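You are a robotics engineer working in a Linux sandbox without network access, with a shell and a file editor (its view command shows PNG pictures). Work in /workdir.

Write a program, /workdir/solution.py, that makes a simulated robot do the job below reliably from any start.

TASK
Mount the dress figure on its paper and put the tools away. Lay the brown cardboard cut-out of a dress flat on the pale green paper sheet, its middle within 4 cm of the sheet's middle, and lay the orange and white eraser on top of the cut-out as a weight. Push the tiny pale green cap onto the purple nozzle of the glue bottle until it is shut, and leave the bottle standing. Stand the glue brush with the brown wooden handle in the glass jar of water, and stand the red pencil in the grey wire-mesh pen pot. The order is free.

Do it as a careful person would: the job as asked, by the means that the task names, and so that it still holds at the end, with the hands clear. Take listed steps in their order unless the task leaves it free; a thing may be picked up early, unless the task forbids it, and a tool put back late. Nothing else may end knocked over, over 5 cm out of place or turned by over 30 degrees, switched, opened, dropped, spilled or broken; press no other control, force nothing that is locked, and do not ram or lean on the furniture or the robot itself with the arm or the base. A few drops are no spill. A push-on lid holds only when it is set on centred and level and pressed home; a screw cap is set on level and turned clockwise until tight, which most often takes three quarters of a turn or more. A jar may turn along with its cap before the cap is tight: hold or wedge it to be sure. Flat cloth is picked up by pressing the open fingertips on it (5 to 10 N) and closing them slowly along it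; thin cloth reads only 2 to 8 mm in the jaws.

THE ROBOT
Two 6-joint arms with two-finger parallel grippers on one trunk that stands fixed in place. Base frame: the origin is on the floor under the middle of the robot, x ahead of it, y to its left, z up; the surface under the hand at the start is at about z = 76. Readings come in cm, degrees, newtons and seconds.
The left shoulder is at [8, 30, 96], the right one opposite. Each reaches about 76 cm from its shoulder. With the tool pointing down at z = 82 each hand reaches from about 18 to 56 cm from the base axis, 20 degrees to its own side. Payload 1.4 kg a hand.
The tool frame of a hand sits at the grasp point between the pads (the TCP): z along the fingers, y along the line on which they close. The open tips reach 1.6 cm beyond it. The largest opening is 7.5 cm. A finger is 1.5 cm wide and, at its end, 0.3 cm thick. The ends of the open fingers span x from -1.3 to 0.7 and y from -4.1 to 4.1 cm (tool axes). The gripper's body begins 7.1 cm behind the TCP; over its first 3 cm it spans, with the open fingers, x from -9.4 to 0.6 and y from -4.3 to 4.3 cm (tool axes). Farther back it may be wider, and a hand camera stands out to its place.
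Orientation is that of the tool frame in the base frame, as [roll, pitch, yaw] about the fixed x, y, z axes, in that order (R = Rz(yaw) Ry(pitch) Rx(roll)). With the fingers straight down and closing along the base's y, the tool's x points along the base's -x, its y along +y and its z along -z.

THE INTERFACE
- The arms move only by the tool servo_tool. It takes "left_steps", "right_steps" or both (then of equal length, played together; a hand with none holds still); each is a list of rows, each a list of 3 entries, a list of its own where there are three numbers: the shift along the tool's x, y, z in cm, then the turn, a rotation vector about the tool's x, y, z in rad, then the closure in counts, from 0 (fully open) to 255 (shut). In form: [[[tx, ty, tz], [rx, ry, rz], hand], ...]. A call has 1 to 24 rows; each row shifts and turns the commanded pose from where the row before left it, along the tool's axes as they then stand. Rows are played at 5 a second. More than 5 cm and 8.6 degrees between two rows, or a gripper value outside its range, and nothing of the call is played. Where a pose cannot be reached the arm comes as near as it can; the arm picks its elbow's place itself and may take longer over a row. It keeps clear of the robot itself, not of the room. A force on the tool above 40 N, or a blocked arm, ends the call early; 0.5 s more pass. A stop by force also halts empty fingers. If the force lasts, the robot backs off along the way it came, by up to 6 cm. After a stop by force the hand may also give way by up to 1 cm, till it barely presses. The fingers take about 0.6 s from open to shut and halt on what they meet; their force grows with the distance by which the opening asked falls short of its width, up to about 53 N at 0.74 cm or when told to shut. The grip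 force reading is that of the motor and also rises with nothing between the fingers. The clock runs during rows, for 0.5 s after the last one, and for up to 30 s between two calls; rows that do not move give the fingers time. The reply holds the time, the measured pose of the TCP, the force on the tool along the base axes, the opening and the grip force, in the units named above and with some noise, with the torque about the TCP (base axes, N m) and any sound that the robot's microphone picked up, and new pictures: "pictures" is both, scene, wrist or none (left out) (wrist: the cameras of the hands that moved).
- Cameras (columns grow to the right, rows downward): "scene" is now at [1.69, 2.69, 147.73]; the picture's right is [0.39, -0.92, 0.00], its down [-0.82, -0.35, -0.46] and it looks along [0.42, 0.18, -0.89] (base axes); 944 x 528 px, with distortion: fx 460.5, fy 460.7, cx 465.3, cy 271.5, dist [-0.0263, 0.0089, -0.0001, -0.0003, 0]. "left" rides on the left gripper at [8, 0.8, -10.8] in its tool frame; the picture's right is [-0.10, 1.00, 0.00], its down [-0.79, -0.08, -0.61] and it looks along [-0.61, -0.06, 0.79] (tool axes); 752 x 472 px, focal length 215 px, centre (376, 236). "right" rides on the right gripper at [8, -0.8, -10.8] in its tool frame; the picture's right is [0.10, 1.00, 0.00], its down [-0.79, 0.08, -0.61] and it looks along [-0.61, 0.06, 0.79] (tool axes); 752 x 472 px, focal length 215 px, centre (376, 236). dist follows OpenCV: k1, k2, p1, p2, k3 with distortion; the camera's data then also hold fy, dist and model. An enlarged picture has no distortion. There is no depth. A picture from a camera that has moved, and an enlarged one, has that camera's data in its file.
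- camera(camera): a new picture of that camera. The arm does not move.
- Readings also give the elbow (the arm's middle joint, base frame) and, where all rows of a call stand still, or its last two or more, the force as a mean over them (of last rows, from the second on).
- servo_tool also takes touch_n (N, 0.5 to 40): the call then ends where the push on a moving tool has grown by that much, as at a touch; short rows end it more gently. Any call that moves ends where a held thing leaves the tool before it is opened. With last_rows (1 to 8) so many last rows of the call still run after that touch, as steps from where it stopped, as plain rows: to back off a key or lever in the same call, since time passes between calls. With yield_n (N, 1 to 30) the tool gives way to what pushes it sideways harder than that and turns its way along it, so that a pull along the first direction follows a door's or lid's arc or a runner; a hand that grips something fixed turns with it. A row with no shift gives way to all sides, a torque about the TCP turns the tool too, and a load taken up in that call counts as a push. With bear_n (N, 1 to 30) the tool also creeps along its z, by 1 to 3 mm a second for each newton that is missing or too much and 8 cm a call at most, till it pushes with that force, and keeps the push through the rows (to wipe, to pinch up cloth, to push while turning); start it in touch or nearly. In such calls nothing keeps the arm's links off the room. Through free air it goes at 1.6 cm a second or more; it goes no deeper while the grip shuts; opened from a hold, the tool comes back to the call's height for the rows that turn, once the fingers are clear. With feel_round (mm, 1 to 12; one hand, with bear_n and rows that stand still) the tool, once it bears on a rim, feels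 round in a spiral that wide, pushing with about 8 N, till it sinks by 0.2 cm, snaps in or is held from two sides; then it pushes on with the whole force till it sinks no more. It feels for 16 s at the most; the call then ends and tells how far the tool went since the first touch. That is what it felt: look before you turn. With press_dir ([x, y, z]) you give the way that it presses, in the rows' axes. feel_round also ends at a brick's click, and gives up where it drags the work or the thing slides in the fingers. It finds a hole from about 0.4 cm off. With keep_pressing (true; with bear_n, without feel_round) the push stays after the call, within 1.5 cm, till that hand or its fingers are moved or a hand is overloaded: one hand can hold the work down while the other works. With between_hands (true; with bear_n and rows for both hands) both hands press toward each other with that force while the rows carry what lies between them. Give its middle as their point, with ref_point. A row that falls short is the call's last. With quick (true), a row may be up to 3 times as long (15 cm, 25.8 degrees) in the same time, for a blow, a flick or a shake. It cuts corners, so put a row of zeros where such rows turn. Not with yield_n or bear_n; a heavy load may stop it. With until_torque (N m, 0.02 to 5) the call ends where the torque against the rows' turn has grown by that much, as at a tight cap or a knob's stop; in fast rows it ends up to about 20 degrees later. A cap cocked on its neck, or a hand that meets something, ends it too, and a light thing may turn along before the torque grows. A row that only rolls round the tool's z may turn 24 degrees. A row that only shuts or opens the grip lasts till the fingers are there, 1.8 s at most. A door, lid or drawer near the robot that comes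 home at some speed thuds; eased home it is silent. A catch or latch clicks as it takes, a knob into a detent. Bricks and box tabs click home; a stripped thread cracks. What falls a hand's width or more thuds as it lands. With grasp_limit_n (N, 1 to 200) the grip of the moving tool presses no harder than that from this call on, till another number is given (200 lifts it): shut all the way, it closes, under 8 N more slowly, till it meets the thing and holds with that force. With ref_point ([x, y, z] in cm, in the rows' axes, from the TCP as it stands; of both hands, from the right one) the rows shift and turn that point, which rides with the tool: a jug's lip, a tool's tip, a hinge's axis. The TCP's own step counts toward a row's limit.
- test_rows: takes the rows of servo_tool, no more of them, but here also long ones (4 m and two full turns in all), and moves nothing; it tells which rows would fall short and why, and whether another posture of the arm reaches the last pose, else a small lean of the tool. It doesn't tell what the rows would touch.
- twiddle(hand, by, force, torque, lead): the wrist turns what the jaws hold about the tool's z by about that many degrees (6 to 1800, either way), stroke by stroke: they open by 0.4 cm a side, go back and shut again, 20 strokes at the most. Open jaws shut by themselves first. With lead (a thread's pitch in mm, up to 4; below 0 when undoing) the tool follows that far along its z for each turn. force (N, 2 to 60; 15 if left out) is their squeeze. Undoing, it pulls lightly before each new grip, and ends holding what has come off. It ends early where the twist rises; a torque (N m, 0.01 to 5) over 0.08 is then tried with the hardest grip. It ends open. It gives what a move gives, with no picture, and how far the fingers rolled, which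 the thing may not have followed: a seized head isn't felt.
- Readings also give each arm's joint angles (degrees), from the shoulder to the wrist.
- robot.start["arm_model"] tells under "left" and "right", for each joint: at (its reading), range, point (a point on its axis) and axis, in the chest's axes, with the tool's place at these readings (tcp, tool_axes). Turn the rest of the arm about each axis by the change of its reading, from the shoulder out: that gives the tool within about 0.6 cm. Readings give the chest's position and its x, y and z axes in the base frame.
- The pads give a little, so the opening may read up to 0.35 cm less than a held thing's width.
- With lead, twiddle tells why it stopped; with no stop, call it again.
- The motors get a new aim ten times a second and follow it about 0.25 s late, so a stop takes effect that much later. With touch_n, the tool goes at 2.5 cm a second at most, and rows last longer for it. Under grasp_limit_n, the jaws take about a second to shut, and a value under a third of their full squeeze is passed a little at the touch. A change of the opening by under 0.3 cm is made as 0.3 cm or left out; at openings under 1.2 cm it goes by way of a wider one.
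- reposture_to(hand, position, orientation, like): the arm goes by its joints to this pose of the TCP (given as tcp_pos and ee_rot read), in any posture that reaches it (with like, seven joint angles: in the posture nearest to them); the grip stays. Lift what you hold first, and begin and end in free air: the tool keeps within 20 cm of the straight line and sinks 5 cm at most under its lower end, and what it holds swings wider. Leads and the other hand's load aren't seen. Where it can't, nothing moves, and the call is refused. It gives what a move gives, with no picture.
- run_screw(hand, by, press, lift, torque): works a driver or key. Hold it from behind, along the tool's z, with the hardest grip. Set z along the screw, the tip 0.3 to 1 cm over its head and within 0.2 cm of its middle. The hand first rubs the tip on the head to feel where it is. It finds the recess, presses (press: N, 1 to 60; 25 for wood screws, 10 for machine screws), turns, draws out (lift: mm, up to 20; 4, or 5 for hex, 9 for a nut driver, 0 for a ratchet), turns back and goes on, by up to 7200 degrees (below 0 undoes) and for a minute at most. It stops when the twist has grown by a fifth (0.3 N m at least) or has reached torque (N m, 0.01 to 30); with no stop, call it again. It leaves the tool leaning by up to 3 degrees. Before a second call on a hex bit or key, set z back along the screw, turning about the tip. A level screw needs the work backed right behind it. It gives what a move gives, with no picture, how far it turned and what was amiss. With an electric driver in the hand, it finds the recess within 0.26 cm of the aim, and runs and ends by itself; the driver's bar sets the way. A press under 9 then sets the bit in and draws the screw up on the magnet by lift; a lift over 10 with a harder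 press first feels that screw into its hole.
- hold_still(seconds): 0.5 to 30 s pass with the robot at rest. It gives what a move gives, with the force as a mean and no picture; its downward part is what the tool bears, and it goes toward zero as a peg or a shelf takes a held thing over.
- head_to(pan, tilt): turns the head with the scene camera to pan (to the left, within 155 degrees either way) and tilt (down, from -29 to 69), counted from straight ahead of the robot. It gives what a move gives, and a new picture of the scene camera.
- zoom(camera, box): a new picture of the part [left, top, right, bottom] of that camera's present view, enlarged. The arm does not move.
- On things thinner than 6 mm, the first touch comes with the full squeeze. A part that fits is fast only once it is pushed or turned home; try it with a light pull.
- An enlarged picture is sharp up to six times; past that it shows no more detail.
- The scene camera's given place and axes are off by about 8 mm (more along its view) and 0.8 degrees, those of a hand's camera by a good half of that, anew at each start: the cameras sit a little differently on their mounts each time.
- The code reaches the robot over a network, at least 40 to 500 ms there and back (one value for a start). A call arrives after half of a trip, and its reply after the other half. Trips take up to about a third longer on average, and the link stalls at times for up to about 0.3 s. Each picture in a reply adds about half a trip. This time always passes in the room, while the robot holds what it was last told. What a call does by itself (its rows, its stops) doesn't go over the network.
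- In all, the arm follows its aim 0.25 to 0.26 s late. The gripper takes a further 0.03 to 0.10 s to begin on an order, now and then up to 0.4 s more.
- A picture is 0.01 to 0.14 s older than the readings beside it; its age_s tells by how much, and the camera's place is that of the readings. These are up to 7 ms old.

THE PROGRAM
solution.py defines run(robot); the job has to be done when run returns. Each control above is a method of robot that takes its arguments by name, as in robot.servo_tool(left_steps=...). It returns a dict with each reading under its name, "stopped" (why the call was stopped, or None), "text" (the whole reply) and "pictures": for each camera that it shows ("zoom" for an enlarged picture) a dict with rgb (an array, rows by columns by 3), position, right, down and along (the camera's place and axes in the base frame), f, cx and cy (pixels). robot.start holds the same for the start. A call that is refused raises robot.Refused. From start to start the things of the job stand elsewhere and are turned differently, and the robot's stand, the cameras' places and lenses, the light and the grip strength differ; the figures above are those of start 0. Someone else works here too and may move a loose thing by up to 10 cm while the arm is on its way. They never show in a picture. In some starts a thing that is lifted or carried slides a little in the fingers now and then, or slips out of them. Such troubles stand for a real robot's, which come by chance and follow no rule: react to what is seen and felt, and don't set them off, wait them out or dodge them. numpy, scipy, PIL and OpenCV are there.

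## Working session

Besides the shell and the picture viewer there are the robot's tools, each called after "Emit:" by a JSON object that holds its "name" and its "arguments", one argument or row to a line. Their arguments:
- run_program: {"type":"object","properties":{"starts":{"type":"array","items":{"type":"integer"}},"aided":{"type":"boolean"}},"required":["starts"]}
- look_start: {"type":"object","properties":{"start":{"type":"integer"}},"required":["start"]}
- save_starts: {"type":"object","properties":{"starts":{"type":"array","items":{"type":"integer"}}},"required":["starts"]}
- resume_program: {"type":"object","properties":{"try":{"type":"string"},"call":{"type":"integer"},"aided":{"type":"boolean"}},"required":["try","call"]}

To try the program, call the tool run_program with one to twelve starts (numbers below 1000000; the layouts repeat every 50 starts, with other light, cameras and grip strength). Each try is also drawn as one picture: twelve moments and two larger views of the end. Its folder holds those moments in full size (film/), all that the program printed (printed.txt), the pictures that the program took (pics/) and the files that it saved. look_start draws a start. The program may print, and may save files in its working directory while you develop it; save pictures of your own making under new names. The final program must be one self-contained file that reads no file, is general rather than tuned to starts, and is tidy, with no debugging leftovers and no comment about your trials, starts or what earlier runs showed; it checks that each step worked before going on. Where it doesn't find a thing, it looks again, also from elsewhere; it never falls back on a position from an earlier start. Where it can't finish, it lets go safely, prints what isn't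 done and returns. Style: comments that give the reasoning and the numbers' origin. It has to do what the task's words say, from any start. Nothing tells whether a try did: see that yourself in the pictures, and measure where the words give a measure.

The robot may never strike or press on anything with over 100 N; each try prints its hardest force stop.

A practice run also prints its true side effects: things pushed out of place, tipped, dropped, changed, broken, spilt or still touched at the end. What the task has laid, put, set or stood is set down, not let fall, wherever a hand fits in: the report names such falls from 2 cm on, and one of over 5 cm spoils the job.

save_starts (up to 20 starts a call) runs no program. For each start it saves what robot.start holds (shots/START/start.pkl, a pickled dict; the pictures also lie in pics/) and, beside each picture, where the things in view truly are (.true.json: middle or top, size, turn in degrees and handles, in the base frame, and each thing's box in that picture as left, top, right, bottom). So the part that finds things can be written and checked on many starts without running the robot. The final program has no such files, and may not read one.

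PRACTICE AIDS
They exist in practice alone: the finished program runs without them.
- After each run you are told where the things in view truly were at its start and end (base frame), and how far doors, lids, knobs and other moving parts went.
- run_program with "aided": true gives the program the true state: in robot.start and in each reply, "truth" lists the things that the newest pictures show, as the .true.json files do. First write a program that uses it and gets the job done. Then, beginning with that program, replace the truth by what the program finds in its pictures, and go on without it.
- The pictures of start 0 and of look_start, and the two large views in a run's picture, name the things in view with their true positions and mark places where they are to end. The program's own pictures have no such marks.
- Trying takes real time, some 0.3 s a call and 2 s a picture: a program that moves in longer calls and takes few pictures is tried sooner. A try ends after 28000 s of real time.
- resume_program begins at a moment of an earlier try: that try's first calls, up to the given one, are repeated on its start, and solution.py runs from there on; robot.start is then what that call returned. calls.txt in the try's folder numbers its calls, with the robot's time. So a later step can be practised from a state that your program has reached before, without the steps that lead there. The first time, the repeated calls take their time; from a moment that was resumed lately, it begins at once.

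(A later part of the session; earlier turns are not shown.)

View /tmp/m.png

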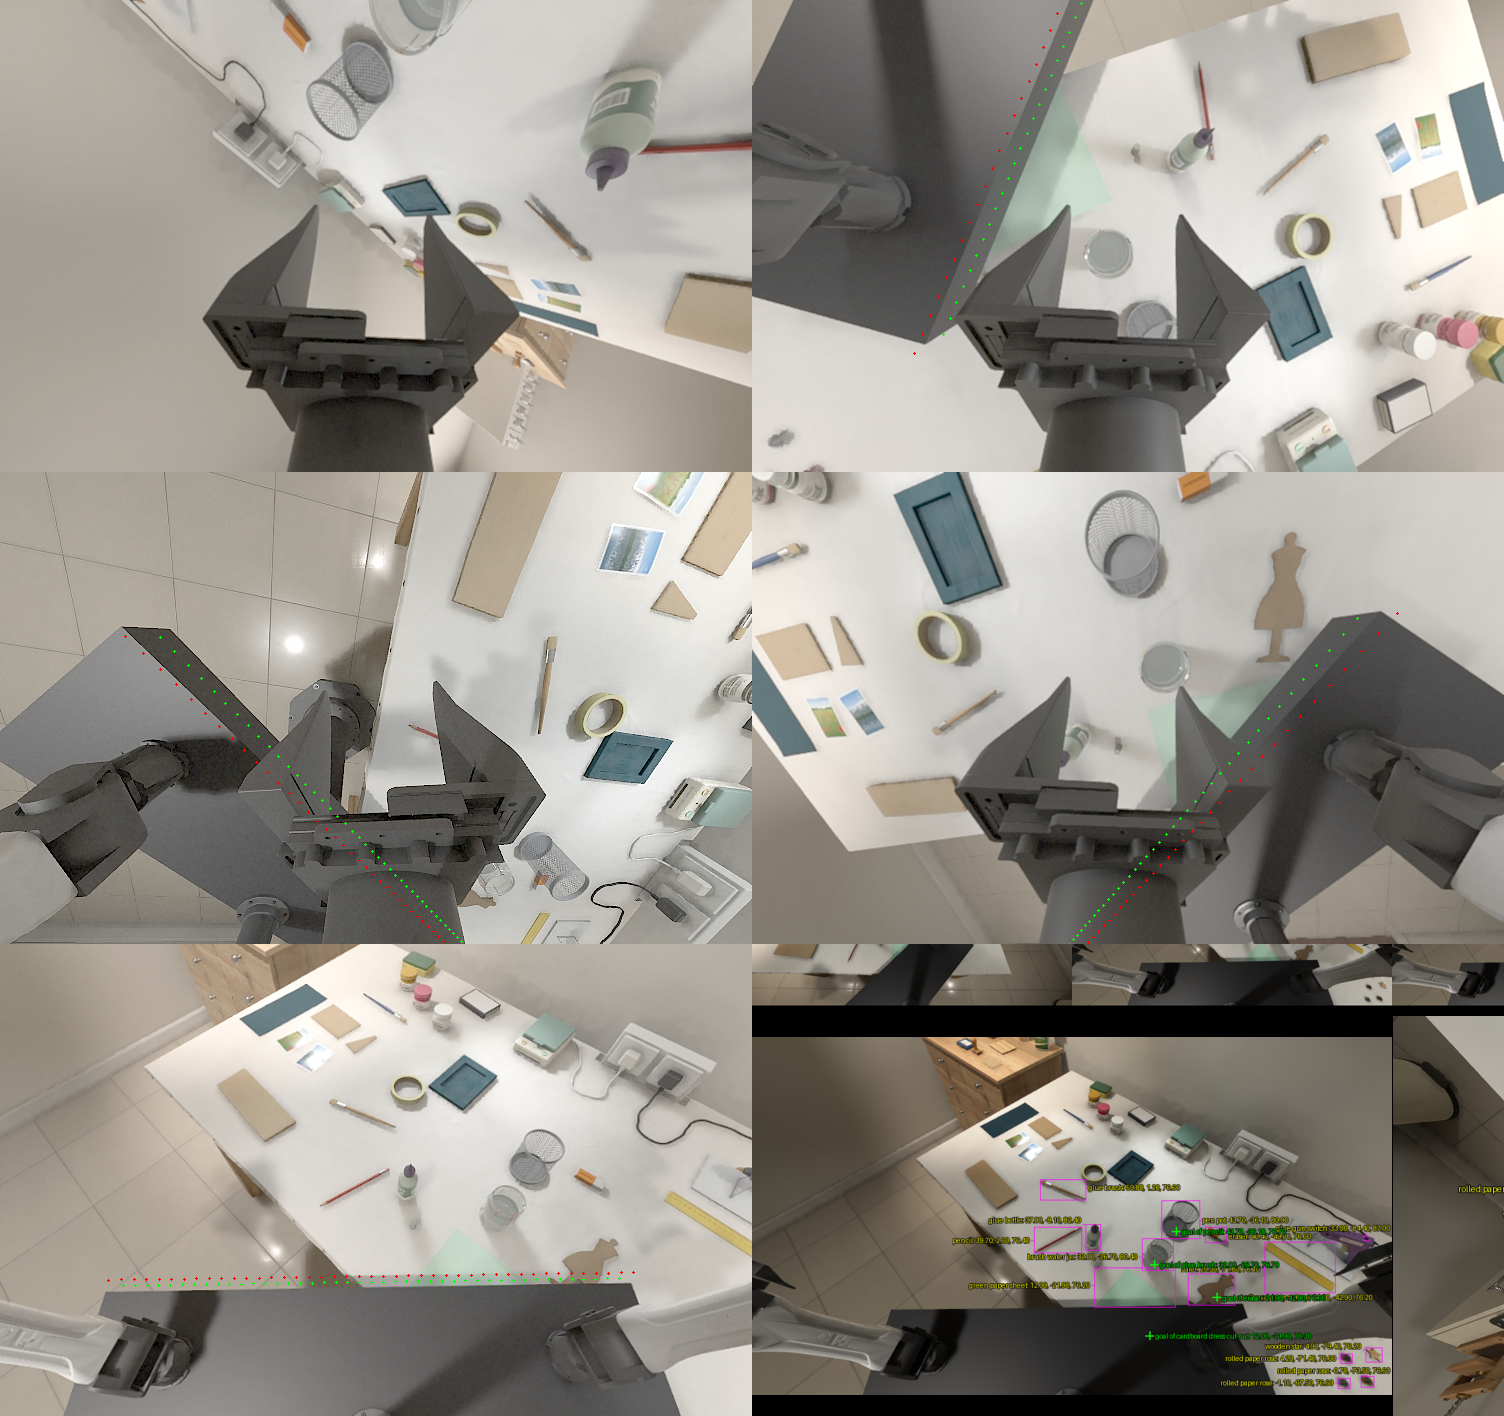

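```bash
cd /workdir; wc -l dev/parts/*; ls dev
```

```text
  145 dev/parts/10_kin.py
  243 dev/parts/20_calib.py
  187 dev/parts/25_see.py
  130 dev/parts/28_body.py
  108 dev/parts/30_motion.py
  156 dev/parts/35_plan.py
  969 total
col.py
e1.py
e2.py
e3.py
e4.py
e5.py
e6.py
fit0.py
ident.py
kin0.py
lay.py
loc0.py
mont.py
old_calib.py
parts
rec.py
replay.py
shape.py
stat.py
t_kin.py
t_plan.py
t_see.py
```

```bash
cd /workdir; cat dev/parts/10_kin.py dev/parts/20_calib.py
```

```text
import itertools

import cv2
import numpy as np
from scipy import ndimage
from scipy.sparse.csgraph import dijkstra
from scipy.spatial.transform import Rotation

# Lengths are in cm, angles in radians unless a name or a comment says degrees.
TABLE = 76.0
UP = np.array([0.0, 0.0, 1.0])
DOWN = np.diag([-1.0, 1.0, -1.0])       # the tool's axes with the fingers straight down
rad = np.radians


class Trouble(Exception):
    """A step did not work out; the job may look again and retry."""


# ---------------------------------------------------------------- geometry

def norm(v):
    return np.linalg.norm(v, axis=-1)


def unit(v):
    return np.asarray(v) / np.maximum(norm(v), 1e-9)[..., None]


def wrap(angle):
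    return (angle + np.pi) % (2 * np.pi) - np.pi


def turn(axis, angle):
    """Rotation matrices about x, y or z (axis 0, 1, 2), one for each angle."""
    angle = np.asarray(angle, float)
    i, j = (axis + 1) % 3, (axis + 2) % 3
    R = np.zeros(angle.shape + (3, 3))
    R[..., axis, axis] = 1
    R[..., i, i] = R[..., j, j] = np.cos(angle)
    R[..., j, i] = np.sin(angle)
    R[..., i, j] = -np.sin(angle)
    return R


def rot(vector):
    return Rotation.from_rotvec(vector).as_matrix()


def rotvec(R):
    return Rotation.from_matrix(R).as_rotvec()


def apply(R, v):
    """R @ v for stacks of matrices and of vectors."""
    return (R @ np.asarray(v, float)[..., None])[..., 0]


def inverse(R):
    return np.swapaxes(R, -1, -2)


def heading(yaw):
    return np.stack([np.cos(yaw), np.sin(yaw), np.zeros_like(yaw)], -1)


def grid(*axes):
    """All combinations of the values on the axes, as one flat array for each axis."""
    return [a.ravel() for a in np.meshgrid(*[np.asarray(a, float) for a in axes], indexing="ij")]


class Chain:
    """Closed-form kinematics of one arm, with the sizes of robot.start["arm_model"].

    The joints are counted alike for both arms: azimuth, shoulder, elbow, wrist pitch,
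    wrist swing (0 is straight) and roll. Within the joints' ranges a pose has one solution.
    """

    USED = [0, 1, 3, 4, 5, 6]           # the readings hold a seventh joint that is fixed

    def __init__(self, start, side):
        model = start["arm_model"][side]
        mirror = 1.0 if side == "left" else -1.0
        self.sign = np.array([-mirror, 1, 1, 1, -mirror, -mirror])
        limits = self.joints(np.transpose(model["range"]))
        self.low, self.high = limits.min(0), limits.max(0)
        at = self.joints(model["at"])
        base, shoulder, elbow, wrist, swing, _ = (np.array(model["point"])[self.USED]
                                                  + start["chest position"])
        self.base = np.array([base[0], base[1], shoulder[2]])
        self.lead = norm(shoulder - self.base)
        self.upper, self.fore = norm(elbow - shoulder), norm(wrist - elbow)
        self.bend = np.arccos((wrist - elbow)[2] / self.fore) - at[1] - at[2]
        link = apply(turn(2, at[0]) @ turn(1, at[1:4].sum()), UP)
        self.link = (swing - wrist) @ link
        tcp = np.array(model["tcp"]) + start["chest position"]
        self.tool = np.array(model["tool_axes"]) @ (tcp - wrist - self.link * link) * [1, 0, 1]

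    def joints(self, readings):
        return rad(np.asarray(readings, float)[..., self.USED] - [0, 0, 0, 0, 90, 0]) * self.sign

    def skeleton(self, q):
        """Shoulder, elbow, wrist and the hand's pivot; the axes of the wrist link and the tool."""
        q = np.asarray(q, float)
        plane = turn(2, q[..., 0])
        shoulder = self.base + self.lead * plane[..., 0]
        elbow = shoulder + self.upper * (plane @ turn(1, q[..., 1]))[..., 2]
        wrist = elbow + self.fore * (plane @ turn(1, q[..., 1] + q[..., 2] + self.bend))[..., 2]
        link = plane @ turn(1, q[..., 1:4].sum(-1))
        pivot = wrist + self.link * link[..., 2]
        return shoulder, elbow, wrist, pivot, link, link @ turn(0, q[..., 4]) @ turn(2, q[..., 5])

    def pose(self, q):
        *_, pivot, _, R = self.skeleton(q)
        return pivot + R @ self.tool, R

    def solve(self, p, R):
        """The joints for a pose; out of reach, the elbow's angle is NaN."""
        pivot = p - R @ self.tool - self.base
        azimuth = np.arctan2(pivot[..., 1], pivot[..., 0])
        M = turn(2, -azimuth) @ R
        swing = np.arcsin(np.clip(-M[..., 1, 2], -1, 1))
        pitch = np.arctan2(M[..., 0, 2], M[..., 2, 2]) % (2 * np.pi)
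        roll = np.arctan2(M[..., 1, 0], M[..., 1, 1])
        out = norm(pivot[..., :2]) - self.lead - self.link * np.sin(pitch)
        up = pivot[..., 2] - self.link * np.cos(pitch)
        cosine = (out**2 + up**2 - self.upper**2 - self.fore**2) / (2 * self.upper * self.fore)
        fold = np.arccos(np.where(np.abs(cosine) <= 1, cosine, np.nan))
        shoulder = np.arctan2(out, up) - np.arctan2(self.fore * np.sin(fold),
                                                    self.upper + self.fore * np.cos(fold))
        elbow = fold - self.bend
        return np.stack([azimuth, shoulder, elbow, pitch - shoulder - elbow, swing, roll], -1)

    def jacobian(self, q):
        """Shift and turn of the tool (6 rows) for each joint (6 columns)."""
        p, R = self.pose(q)
        ps, Rs = self.pose(q + 1e-4 * np.eye(6))
        return np.hstack([ps - p, rotvec(Rs @ R.T)]).T / 1e-4

    def read(self, reply, side):
        """The motors' angles. Joints are read to 0.1 degrees only; the TCP's 0.1 mm sharpens them."""
        q = self.joints(reply[side + "_joint angles"])
        miss = np.array(reply[side + "_tcp_pos"]) - self.pose(q)[0]
        J = self.jacobian(q)[:3]
        return q + J.T @ np.linalg.solve(J @ J.T + 100 * np.eye(3), miss)


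# ---------------------------------------------------------------- pictures and calibration

class View:
    """A picture without distortion. `place` gives the camera's pose as now calibrated."""

    def __init__(self, picture, place, arm=None):
        self.rgb, self.place, self.arm = picture["rgb"], place, arm
        if arm:
            self.motors, self.sag = arm.motors, np.zeros(6)
        self.f = np.array([picture["f"], picture.get("fy", picture["f"])], float)
        self.c = np.array([picture["cx"], picture["cy"]], float)
        self.size, self.maps = np.array(self.rgb.shape[1::-1]), {}
        if np.any(picture.get("dist", 0)):
            K = np.array([[self.f[0], 0, self.c[0]], [0, self.f[1], self.c[1]], [0, 0, 1]])
            self.rgb = cv2.undistort(self.rgb, K, np.array(picture["dist"], float))
        self.update()

    def update(self):
        self.p, self.R = self.place(self)

    def image(self, local):
        """The pixels of points given in the camera's axes."""
        return local[..., :2] / np.maximum(local[..., 2:], 1e-3) * self.f + self.c

    def project(self, points):
        return self.image((np.asarray(points) - self.p) @ self.R)

    def local_rays(self, pixels):
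        xy = (np.asarray(pixels, float) - self.c) / self.f
        return np.concatenate([xy, np.ones_like(xy[..., :1])], -1)

    def hit(self, pixels, z):
        """Where the pixels' rays meet the height z."""
        rays = self.local_rays(pixels) @ self.R.T
        return self.p + rays * ((z - self.p[2]) / np.minimum(rays[..., 2], -1e-3))[..., None]

    def holds(self, pixels, margin=0):
        return np.all((pixels >= margin) & (pixels <= self.size - 1 - margin), -1)

    def pixels(self):
        return np.stack(np.meshgrid(np.arange(self.size[0]), np.arange(self.size[1])), -1)


def camera_pose(picture):
    u, _, vt = np.linalg.svd(np.column_stack([picture[k] for k in ("right", "down", "along")]))
    return np.array(picture["position"], float), u @ vt


def sample(image, pixels, border=0.0):
    """Bilinear samples of an image at an array of pixels of any shape."""
    flat = np.clip(pixels, -9999, 9999).reshape(-1, 2).astype(np.float32)
    padded = np.resize(flat, (-(-len(flat) // 1024), 1024, 2))      # remap limits a side's length
    out = cv2.remap(image, padded, None, cv2.INTER_LINEAR, borderValue=(border,) * 4)
    return out.reshape((-1,) + image.shape[2:])[:len(flat)].reshape(pixels.shape[:-1] + image.shape[2:])


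def blur(image, sigma):
    return cv2.GaussianBlur(image, (0, 0), sigma)


def texture(rgb):
    """Band-passed log colour, which the cameras' gains and casts drop out of."""
    level = np.log(rgb.astype(np.float32) + 25)
    return blur(level, 1.0) - blur(level, 4.0)


def fingertip(view, due):
    """The pixel of a fingertip due near `due`: the top of the dark wedge that rises from below."""
    offsets = np.stack(np.meshgrid(np.arange(-16, 16, 0.25), np.arange(-14, 24, 0.25)), -1)
    level = sample(view.rgb.mean(-1, dtype=np.float32), due + offsets)
    dark, light = np.percentile(level[-20:], 15), np.median(level[:30])
    labels, _ = ndimage.label(level < (dark + light) / 2)
    rows, columns = np.nonzero(labels == np.bincount(labels[-1], minlength=2)[1:].argmax() + 1)
    if light < 2 * dark or len(rows) == 0 or rows.min() == 0:
        return None
    top = rows < rows.min() + 6
    return due + offsets[rows.min(), 0] + [0.25 * columns[top].mean(), 0]


class Calibration:
    """Finds where the hands and cameras truly are.

    The hands lie several degrees from their readings: each joint has an offset and each arm's
    base a shift. Corners seen by the scene camera are found again in the hands' pictures, and one
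    bundle adjustment fits these errors, the cameras' mounts and the corners' heights to them.
    The fingertips, which a hand's camera always sees, tie its mount to the hand.
    """

    # x holds the scene camera's shift and turn, then for each arm six joint offsets, the base's shift
    # and the camera's shift and turn. Their spreads follow the errors that the interface states.
    SPREAD = np.r_[[0.7, 0.7, 1.2], rad([0.5] * 3),
                   np.tile(np.r_[rad([0.8, 0.6, 1, 2.5, 2.5, 2.5]), 0.7, 0.4, 0.4, [0.6] * 3, rad([0.3] * 3)], 2)]
    SAG = rad(0.17)                     # backlash and bending: each picture's own error in each joint
    PATCH = 11                          # half the side of a matched patch, in pixels
    TIPS = np.array([[0.57, -3.93, 1.6], [0.57, 3.93, 1.6]])    # the open fingers' ends, tool axes

    def __init__(self, arms):
        self.arms, self.x = arms, np.zeros(len(self.SPREAD))
        self.sightings, self.tips = [], []

    def first(self, arm):
        return 6 + 15 * self.arms.index(arm)

    def share(self, arm, x=None):
        return (self.x if x is None else x)[self.first(arm):][:15]

    def scene_pose(self, given, x=None):
        x = self.x if x is None else x
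        return given[0] + given[1] @ x[:3], given[1] @ rot(x[3:6])

    def mount(self, arm, x=None):
        share = self.share(arm, x)
        return arm.mount[0] + share[9:12], arm.mount[1] @ rot(share[12:])

    def hand_camera_pose(self, arm, motors, x=None):
        share = self.share(arm, x)
        p, R = arm.nominal.pose(motors + share[:6])
        shift, axes = self.mount(arm, x)
        return p + share[6:9] + R @ shift, R @ axes

    def set_reference(self, view, given):
        """Picks the landmarks: strong corners in the part of the table that the arms reach."""
        self.reference, self.given = view, given
        tex = texture(view.rgb)
        strength = sum(cv2.cornerMinEigenVal(tex[..., k], 5) for k in range(3))
        ground = view.hit(view.pixels(), TABLE)
        strength *= (ground[..., 0] > 20) & (norm(ground[..., :2]) < 105) & view.holds(view.pixels(), 12)
        peaks = np.argwhere((strength == cv2.dilate(strength, np.ones((9, 9)))) & (strength > 2e-4))
        self.corners = peaks[np.argsort(-strength[tuple(peaks.T)])][:300, ::-1].astype(float)
        self.heights = np.full(len(self.corners), 0.1)

    def landmarks(self, x, heights):
        p, R = self.scene_pose(self.given, x)
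        rays = self.reference.local_rays(self.corners) @ R.T
        return p + rays * ((TABLE + heights - p[2]) / rays[:, 2])[:, None]

    def match(self, view, reach):
        """Finds the landmarks in a hand's picture, within `reach` pixels of where they are due."""
        expected = texture(sample(self.reference.rgb, self.reference.project(view.hit(view.pixels(), TABLE))))
        seen, r = texture(view.rgb), self.PATCH
        flat = self.reference.hit(self.corners, TABLE)
        sources, due = view.project(flat), view.project(self.landmarks(self.x, self.heights))
        # Past 3.5 camera heights the table is seen too flatly; the gripper fills the lower middle.
        usable = (view.holds(sources, r + 1) & view.holds(due, r + 2)
                  & (norm(flat - view.p) < 3.5 * (view.p[2] - TABLE))
                  & ~((due[:, 1] > view.c[1] - 20) & (np.abs(due[:, 0] - view.c[0]) < 180)))
        ids, pixels = [], []
        for i in np.flatnonzero(usable):
            u, v = np.rint(sources[i]).astype(int)
            left, top = np.maximum(np.rint(due[i]).astype(int) - r - reach, 0)
            window = seen[top:top + 2 * (r + reach) + 1, left:left + 2 * (r + reach) + 1]
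            fit = cv2.matchTemplate(window, expected[v - r:v + r + 1, u - r:u + r + 1], cv2.TM_CCOEFF_NORMED)
            _, best, _, (a, b) = cv2.minMaxLoc(fit)
            if best > 0.65 and 0 < a < fit.shape[1] - 1 and 0 < b < fit.shape[0] - 1:
                before, after = fit[[b, b - 1], [a - 1, a]], fit[[b, b + 1], [a + 1, a]]
                fraction = 0.5 * (before - after) / (before + after - 2 * best - 1e-9)
                ids.append(i)
                pixels.append(fraction + [left + a + r, top + b + r] + sources[i] - [u, v])
        return np.array(ids, int), np.reshape(pixels, (-1, 2))

    def agreeing(self, view, ids, pixels):
        """Keeps the matches that one turn of the camera, of under 12 degrees, explains."""
        due = unit(self.landmarks(self.x, self.heights)[ids] - view.p)
        seen = unit(view.local_rays(pixels) @ view.R.T)
        best = np.zeros(len(ids), bool)
        for pair in np.random.default_rng(0).integers(max(len(ids), 1), size=(150 * (len(ids) > 5), 2)):
            if due[pair[0]] @ due[pair[1]] < 0.99:
                guess = Rotation.align_vectors(due[pair], seen[pair])[0]
                close = norm(guess.apply(seen) - due) < 0.03
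                if guess.magnitude() < rad(12) and close.sum() > best.sum():
                    best = close
        return ids[best], pixels[best]

    def find_tips(self, views):
        """Notes each fingertip's pixel, as the median over pictures with different backgrounds."""
        self.tips = []
        for arm, tip in itertools.product(self.arms, self.TIPS):
            own = [view for view in views if view.arm is arm]
            due = own[0].image((tip - arm.mount[0]) @ arm.mount[1])
            found = [pixel for pixel in (fingertip(view, due) for view in own) if pixel is not None]
            if found:
                self.tips.append((own[0], tip, np.median(found, 0)))

    def fit(self, views):
        """A wide search for the landmarks, then two narrow ones as the estimate settles."""
        self.find_tips(views)
        for reach, slack in ((40, 6.0), (10, 2.0), (4, 0.8)):
            self.sightings = []
            for view in views:
                found = self.match(view, reach)
                self.sightings.append((view, *(self.agreeing(view, *found) if reach > 10 else found)))
            self.adjust(slack)
        for arm in self.arms:
            arm.offset, arm.chain.base = self.share(arm)[:6], arm.nominal.base + self.share(arm)[6:9]

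    def misses(self, x, heights):
        """Pixel errors of all sightings of landmarks, then of the fingertips."""
        landmarks, out = self.landmarks(x, heights), []
        for view, ids, pixels in self.sightings:
            p, R = self.hand_camera_pose(view.arm, view.motors + view.sag, x)
            out.append(view.image((landmarks[ids] - p) @ R) - pixels)
        for view, tip, pixel in self.tips:
            shift, axes = self.mount(view.arm, x)
            out.append(view.image((tip - shift) @ axes) - pixel)
        return np.vstack(out)

    def adjust(self, slack, rounds=7):
        """Gauss-Newton with Cauchy weights, so that moved, tall or mismatched corners drop out."""
        views, ids, _ = zip(*self.sightings)
        ends = np.cumsum([0] + [len(own) for own in ids])
        n, m = len(self.x), len(self.heights)
        for _ in range(rounds):
            miss = self.misses(self.x, self.heights)
            J = np.zeros((len(miss), 2, n + m + 6 * len(views)))
            for k, step in enumerate(np.diag(self.SPREAD * 1e-3)):
                J[..., k] = (self.misses(self.x + step, self.heights) - miss) / step[k]
            rise = (self.misses(self.x, self.heights + 1e-3) - miss) / 1e-3
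            J[np.arange(ends[-1]), :, n + np.concatenate(ids)] = rise[:ends[-1]]
            for k, view in enumerate(views):
                own = J[ends[k]:ends[k + 1]]
                own[..., n + m + 6 * k:][..., :6] = own[..., self.first(view.arm):][..., :6]
            weight = 1 / (slack**2 + norm(miss) ** 2)
            weight[ends[-1]:] = 6.0
            # Most corners lie on the table or on thin things; a few stand well above it.
            over = self.heights - 0.1
            prior = np.r_[self.SPREAD**-2, 1 / (0.3**2 + 2 * over**2), np.full(6 * len(views), self.SAG**-2)]
            values = np.concatenate([self.x, over] + [view.sag for view in views])
            J, weight = J.reshape(-1, J.shape[2]), np.repeat(weight, 2)
            step = np.linalg.solve(J.T @ (J * weight[:, None]) + np.diag(prior),
                                   J.T @ (weight * miss.ravel()) + prior * values)
            self.x, self.heights = self.x - step[:n], self.heights - step[n:n + m]
            for view, change in zip(views, step[n + m:].reshape(-1, 6)):
                view.sag = view.sag - change
        for view in (self.reference, *views):
            view.update()

    def support(self, arm):
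        """How many sightings by this hand's camera the fit meets within 1.5 pixels."""
        landmarks = self.landmarks(self.x, self.heights)
        return sum(int(np.sum(norm(view.project(landmarks[ids]) - pixels) < 1.5))
                   for view, ids, pixels in self.sightings if view.arm is arm)
```

```bash
cd /workdir; cat dev/parts/25_see.py
```

```text
# ---------------------------------------------------------------- finding things

def ramp(x, zero, one):
    return np.clip((x - zero) / (one - zero), 0, 1)


# How much a pixel is of a colour, from three log ratios to the white table: lightness,
# green against red and blue, and red against blue. Shadows change the first one only.
COLOURS = {
    "sheet": lambda light, green, warm: ramp(green, 0.01, 0.13) * ramp(warm, 0.2, 0.05),
    "mint": lambda light, green, warm: (ramp(green, 0.005, 0.09) * ramp(warm, 0.3, 0.15)
                                        * ramp(light, -1.6, -1.2)),
    "label": lambda light, green, warm: ramp(green, 0.04, 0.15) * ramp(light, -0.5, -0.9) * ramp(warm, 0.2, 0.05),
    "brown": lambda light, green, warm: (ramp(warm, 0.08, 0.45) * ramp(warm, 1.1, 0.8)
                                         * ramp(np.abs(green - 0.04), 0.2, 0.1)),
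    "orange": lambda light, green, warm: ramp(warm, 0.45, 1.2) * ramp(np.abs(green - 0.08), 0.3, 0.15),
    "red": lambda light, green, warm: ramp(green, -0.03, -0.28) * ramp(warm, 0.1, 0.4),
    "purple": lambda light, green, warm: ramp(green, -0.02, -0.17) * ramp(warm, 0.3, 0.1) * ramp(light, -0.3, -0.8),
    "grey": lambda light, green, warm: (ramp(light, 0.3, -1.1) * ramp(light, -2.0, -1.5)
                                        * ramp(np.hypot(2 * green, warm), 0.4, 0.22)),
}


def colour_map(view, name):
    if not view.maps:
        level = np.log(blur(view.rgb.astype(np.float32), 0.7) + 8)
        red, green, blue = np.moveaxis(level, -1, 0)
        ratios = np.stack([level.mean(-1), green - (red + blue) / 2, red - blue], -1)
        # The table is the least green of what is bright; the sheet is nearly as bright.
        bright = ratios[::5, ::5][view.rgb[::5, ::5].max(-1) < 250]
        bright = bright[bright[:, 0] >= np.percentile(bright[:, 0], 65)]
        table = bright[bright[:, 1] <= np.percentile(bright[:, 1], 50)]
        view.maps["ratios"] = np.moveaxis(ratios - np.median(table, 0), -1, 0)
    if name not in view.maps:
        view.maps[name] = COLOURS[name](*view.maps["ratios"]).astype(np.float32)
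    return view.maps[name]


class Edge:
    """Points on the border of a patch of one colour, with their outward normals.

    An edge that faces away from the camera is seen `rise` higher (the top of a side wall).
    `depth` is how far inward from each point the patch has its middle.
    """

    def __init__(self, colour, weight, points, normals, depth, rise=0.0):
        self.colour, self.weight, self.rise = colour, weight, rise
        self.points, self.normals = np.float32(points), np.float32(normals)
        self.depth = np.float32(np.broadcast_to(depth, len(points)))


def slab(colour, profile, low, high, count):
    """The edge of a flat thing, symmetric about its x axis; `profile` lists (x, half width)."""
    half = np.array(profile, float)
    loop = np.vstack([half, half[::-1] * [1, -1], half[:1]])
    length = np.r_[0, np.cumsum(norm(np.diff(loop, axis=0)))]
    at = (np.arange(count) + 0.5) / count * length[-1]
    here, ahead = (np.column_stack([np.interp(s, length, c) for c in loop.T] + [np.full(count, low)])
                   for s in (at, at + 0.01))
    return Edge(colour, 1.0, here, unit(np.cross(UP, ahead - here)), half[:, 1].max() / 2, high - low)


def arc(colour, weight, x, radius, middle, half=80, count=7, outward=1, depth=9.0):
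    """Part of a circle round a thing's x axis; angles are degrees from the side facing the camera."""
    out = turn(0, rad(middle + np.linspace(-half, half, count))) @ UP
    return Edge(colour, weight, radius * out + [x, 0, 0], outward * out, min(radius, depth))


def flanks(colour, weight, profile, count):
    """The two side lines of a round thing; `profile` lists (x, radius)."""
    stations, radii = np.transpose(profile)
    x, side = grid(np.linspace(stations[0], stations[-1], 2 * count + 1)[1::2], [-1, 1])
    radius = np.interp(x, stations, radii)
    return Edge(colour, weight, np.column_stack([x, radius * side, 0 * x]), np.outer(side, [0, 1, 0]), radius)


def end(colour, weight, x, outward):
    return Edge(colour, weight, [[x, 0, 0]], [[outward, 0, 0]], 1.0)


class Shape:
    """What a thing looks like. Its x axis is its long one; round things spin on it to face a camera.

    On the table it has the attitude `rest`, its origin `level` above the top, and looks the same again
    after a turn by `symmetry` (0: any turn). The first edge's colour shows `core` above its origin.
    `bulk` lists cylinders (from x, to x, radius) that hold it. A score of `sure` is a clear sighting.
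    """

    def __init__(self, edges, bulk, sure, symmetry=0.0, flat=False, rest=np.eye(3), level=0.0, core=0.0, step=0.5):
        self.edges, self.bulk, self.sure, self.flat = edges, bulk, sure, flat
        self.rest, self.level, self.core, self.step = rest, level, core, step
        self.reach = max(norm((edge.points @ rest.T)[:, :2]).max() for edge in edges)
        self.turns = np.arange(0, symmetry, min(1.3 * step / self.reach, 0.3)) if symmetry else np.zeros(1)
        self.slides = np.diag([1, 1, 1, 1, 1, 1 / self.reach])[[0, 1, 5] if symmetry else [0, 1]]

    def score(self, view, p, R, gap):
        """For each pose, the share of the outline that shows as a step in colour (1: all of it)."""
        p = np.reshape(p, (-1, 3))
        eye, R = view.p - p, np.broadcast_to(R, (len(p), 3, 3))
        if not self.flat:
            side = unit(np.cross(eye, R[..., 0]))
            R = np.stack([R[..., 0], side, np.cross(R[..., 0], side)], -1)
        axes, origin = np.float32(inverse(R) @ view.R), np.float32(-eye @ view.R)[:, None]
        total = 0.0
        for edge in self.edges:
            points, normals = edge.points @ axes + origin, edge.normals @ axes
            if edge.rise:
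                points += edge.rise * axes[:, 2:] * (np.sum(points * normals, -1, keepdims=True) > 0)
            pairs = np.stack([points - np.minimum(gap, edge.depth)[:, None] * normals, points + gap * normals])
            inner, outer = sample(colour_map(view, edge.colour), view.image(pairs), np.nan)
            step = np.nan_to_num(inner - outer)
            soft = 0.08 if edge.colour == "grey" else 0.4      # glass and mesh are faint
            total = total + edge.weight * (1 + soft) * np.mean(step / (np.abs(step) + soft), -1)
        return total / sum(edge.weight for edge in self.edges)

    def search(self, view, middle, radius, count=3):
        """The likeliest poses on the table within `radius` of `middle`, from one picture."""
        x, y = grid(*[np.arange(-radius, radius, self.step)] * 2)
        p = np.column_stack([x + middle[0], y + middle[1], np.full(len(x), TABLE + self.level)])
        shown = sample(colour_map(view, self.edges[0].colour), view.project(p + self.core * UP)) > 0.3
        p, Rs = p[shown & (np.hypot(x, y) < radius)], turn(2, self.turns) @ self.rest
        scores = np.array([self.score(view, p, R, self.step) for R in Rs] if len(p) else [[]])
        found = []
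        while len(found) < count and scores.size and scores.max() > 0.25:
            k, i = np.unravel_index(scores.argmax(), scores.shape)
            found.append((p[i], Rs[k]))
            scores[:, norm(p - p[i]) < 3] = 0
        return found

    def refine(self, views, p, R, moves, gaps):
        """Climbs the score over `moves` (rows of shift and turn for a step of 1 cm), ever finer."""
        steps = np.transpose(grid(*[[0, -1, 1]] * len(moves))) @ moves
        for gap in gaps:
            for size in (gap, gap / 2, gap / 4):
                for _ in range(5):
                    ps, Rs = p + size * steps[:, :3], rot(size * steps[:, 3:]) @ R
                    best = sum(self.score(view, ps, Rs, gap) for view in views).argmax()
                    p, R = ps[best], Rs[best]
                    if best == 0:
                        break
        return p, R


# Sizes in cm, measured on enlarged pictures.
UPRIGHT = turn(1, -np.pi / 2)
DRESS = [(-8.6, 2.4), (-8.2, 2.35), (-7.65, 0.65), (-3.95, 0.65), (-3.8, 3.35), (-1.5, 3.25), (0.3, 2.7),
         (1.75, 1.95), (2.85, 1.3), (4.5, 1.65), (6.2, 2.2), (6.95, 0.6), (8.0, 0.75), (8.6, 0.3)]
CAP = [(0, 0.75), (2.3, 0.52)]
SHAPES = {
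    "sheet": Shape([slab("sheet", [(-14.75, 10.5), (14.75, 10.5)], 0.1, 0.1, 40)], [], 0.55, np.pi, True, step=1.5),
    "cut-out": Shape([slab("brown", DRESS, 0.2, 0.3, 56)], [], 0.58, 2 * np.pi, True, core=0.3, step=0.6),
    # Only the orange sleeve stands out; the white end juts 2.3 cm from one of its ends.
    "eraser": Shape([slab("orange", [(-1.95, 1.1), (1.95, 1.1)], -0.6, 0.6, 24)], [(-4.2, 4.2, 1.0)], 0.5,
                    np.pi, True, level=0.6, core=0.6, step=0.4),
    "pencil": Shape([flanks("red", 1, [(-6.7, 0.39), (6.7, 0.39)], 12), end("red", 0.1, -6.7, -1),
                     end("red", 0.1, 6.7, 1)], [(-8.8, 8.8, 0.4)], 0.6, np.pi, level=0.4),
    "brush": Shape([flanks("brown", 1, [(-9.2, 0.2), (-1, 0.55), (2, 0.58), (4.8, 0.48)], 10),
                    flanks("brown", 0.3, [(7.1, 0.85), (9.2, 0.9)], 2), end("brown", 0.1, -9.2, -1),
                    end("brown", 0.1, 4.8, 1), end("brown", 0.1, 7.1, -1), end("brown", 0.1, 9.2, 1)],
                   [(-9.2, 9.2, 0.7)], 0.72, 2 * np.pi, level=0.6),
    "cap": Shape([flanks("mint", 1, CAP, 4), arc("mint", 0.8, *CAP[0], 0), arc("mint", 0.8, *CAP[1], 180)],
                 [(0, 2.3, 0.75)], 0.6, rest=UPRIGHT, core=1.2, step=0.3),
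    "bottle": Shape([flanks("purple", 1, [(9.3, 1.12), (10.5, 1.1)], 3), arc("purple", 1, 9.3, 1.12, 0),
                     arc("purple", 0.7, 10.5, 1.1, 180), flanks("purple", 0.5, [(11.6, 0.33), (12.8, 0.17)], 3),
                     flanks("label", 0.8, [(2, 1.95), (6, 1.95)], 4)],
                    [(0, 8.5, 2.0), (8.5, 10.5, 1.2), (10.5, 13.1, 0.6)], 0.42, rest=UPRIGHT, core=10.0, step=0.4),
    "jar": Shape([arc("grey", 1.5, 4.8, 3.15, 180, count=11), arc("grey", 0.7, 4.8, 3.15, 0, 50),
                  flanks("grey", 1, [(0.5, 3.45), (4.8, 3.45)], 4), arc("grey", 1, 0, 3.4, 0)],
                 [(0, 8.8, 3.5)], 0.52, rest=UPRIGHT, core=4.8, step=0.4),
    "pot": Shape([arc("grey", 1, 0.3, 3.8, 180), arc("grey", 1, 0, 3.95, 0), flanks("grey", 1, [(1, 3.9), (9, 3.9)], 5),
                  arc("grey", 1, 9.8, 4.0, 180, count=11, depth=0.2),
                  arc("grey", 1, 9.3, 3.75, 180, 60, outward=-1, depth=0.2),
                  arc("grey", 1, 9.6, 3.75, 0, 60, outward=-1, depth=0.2)],
                 [(0, 9.8, 4.0)], 0.4, rest=UPRIGHT, core=0.3, step=0.4),
}


class Thing:
    """A thing of the job and its pose as last seen (None before it is found)."""

    def __init__(self, name):
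        self.name, self.shape, self.p, self.R = name, SHAPES[name], None, None

    def at(self, x):
        return self.p + x * self.R[:, 0]
```

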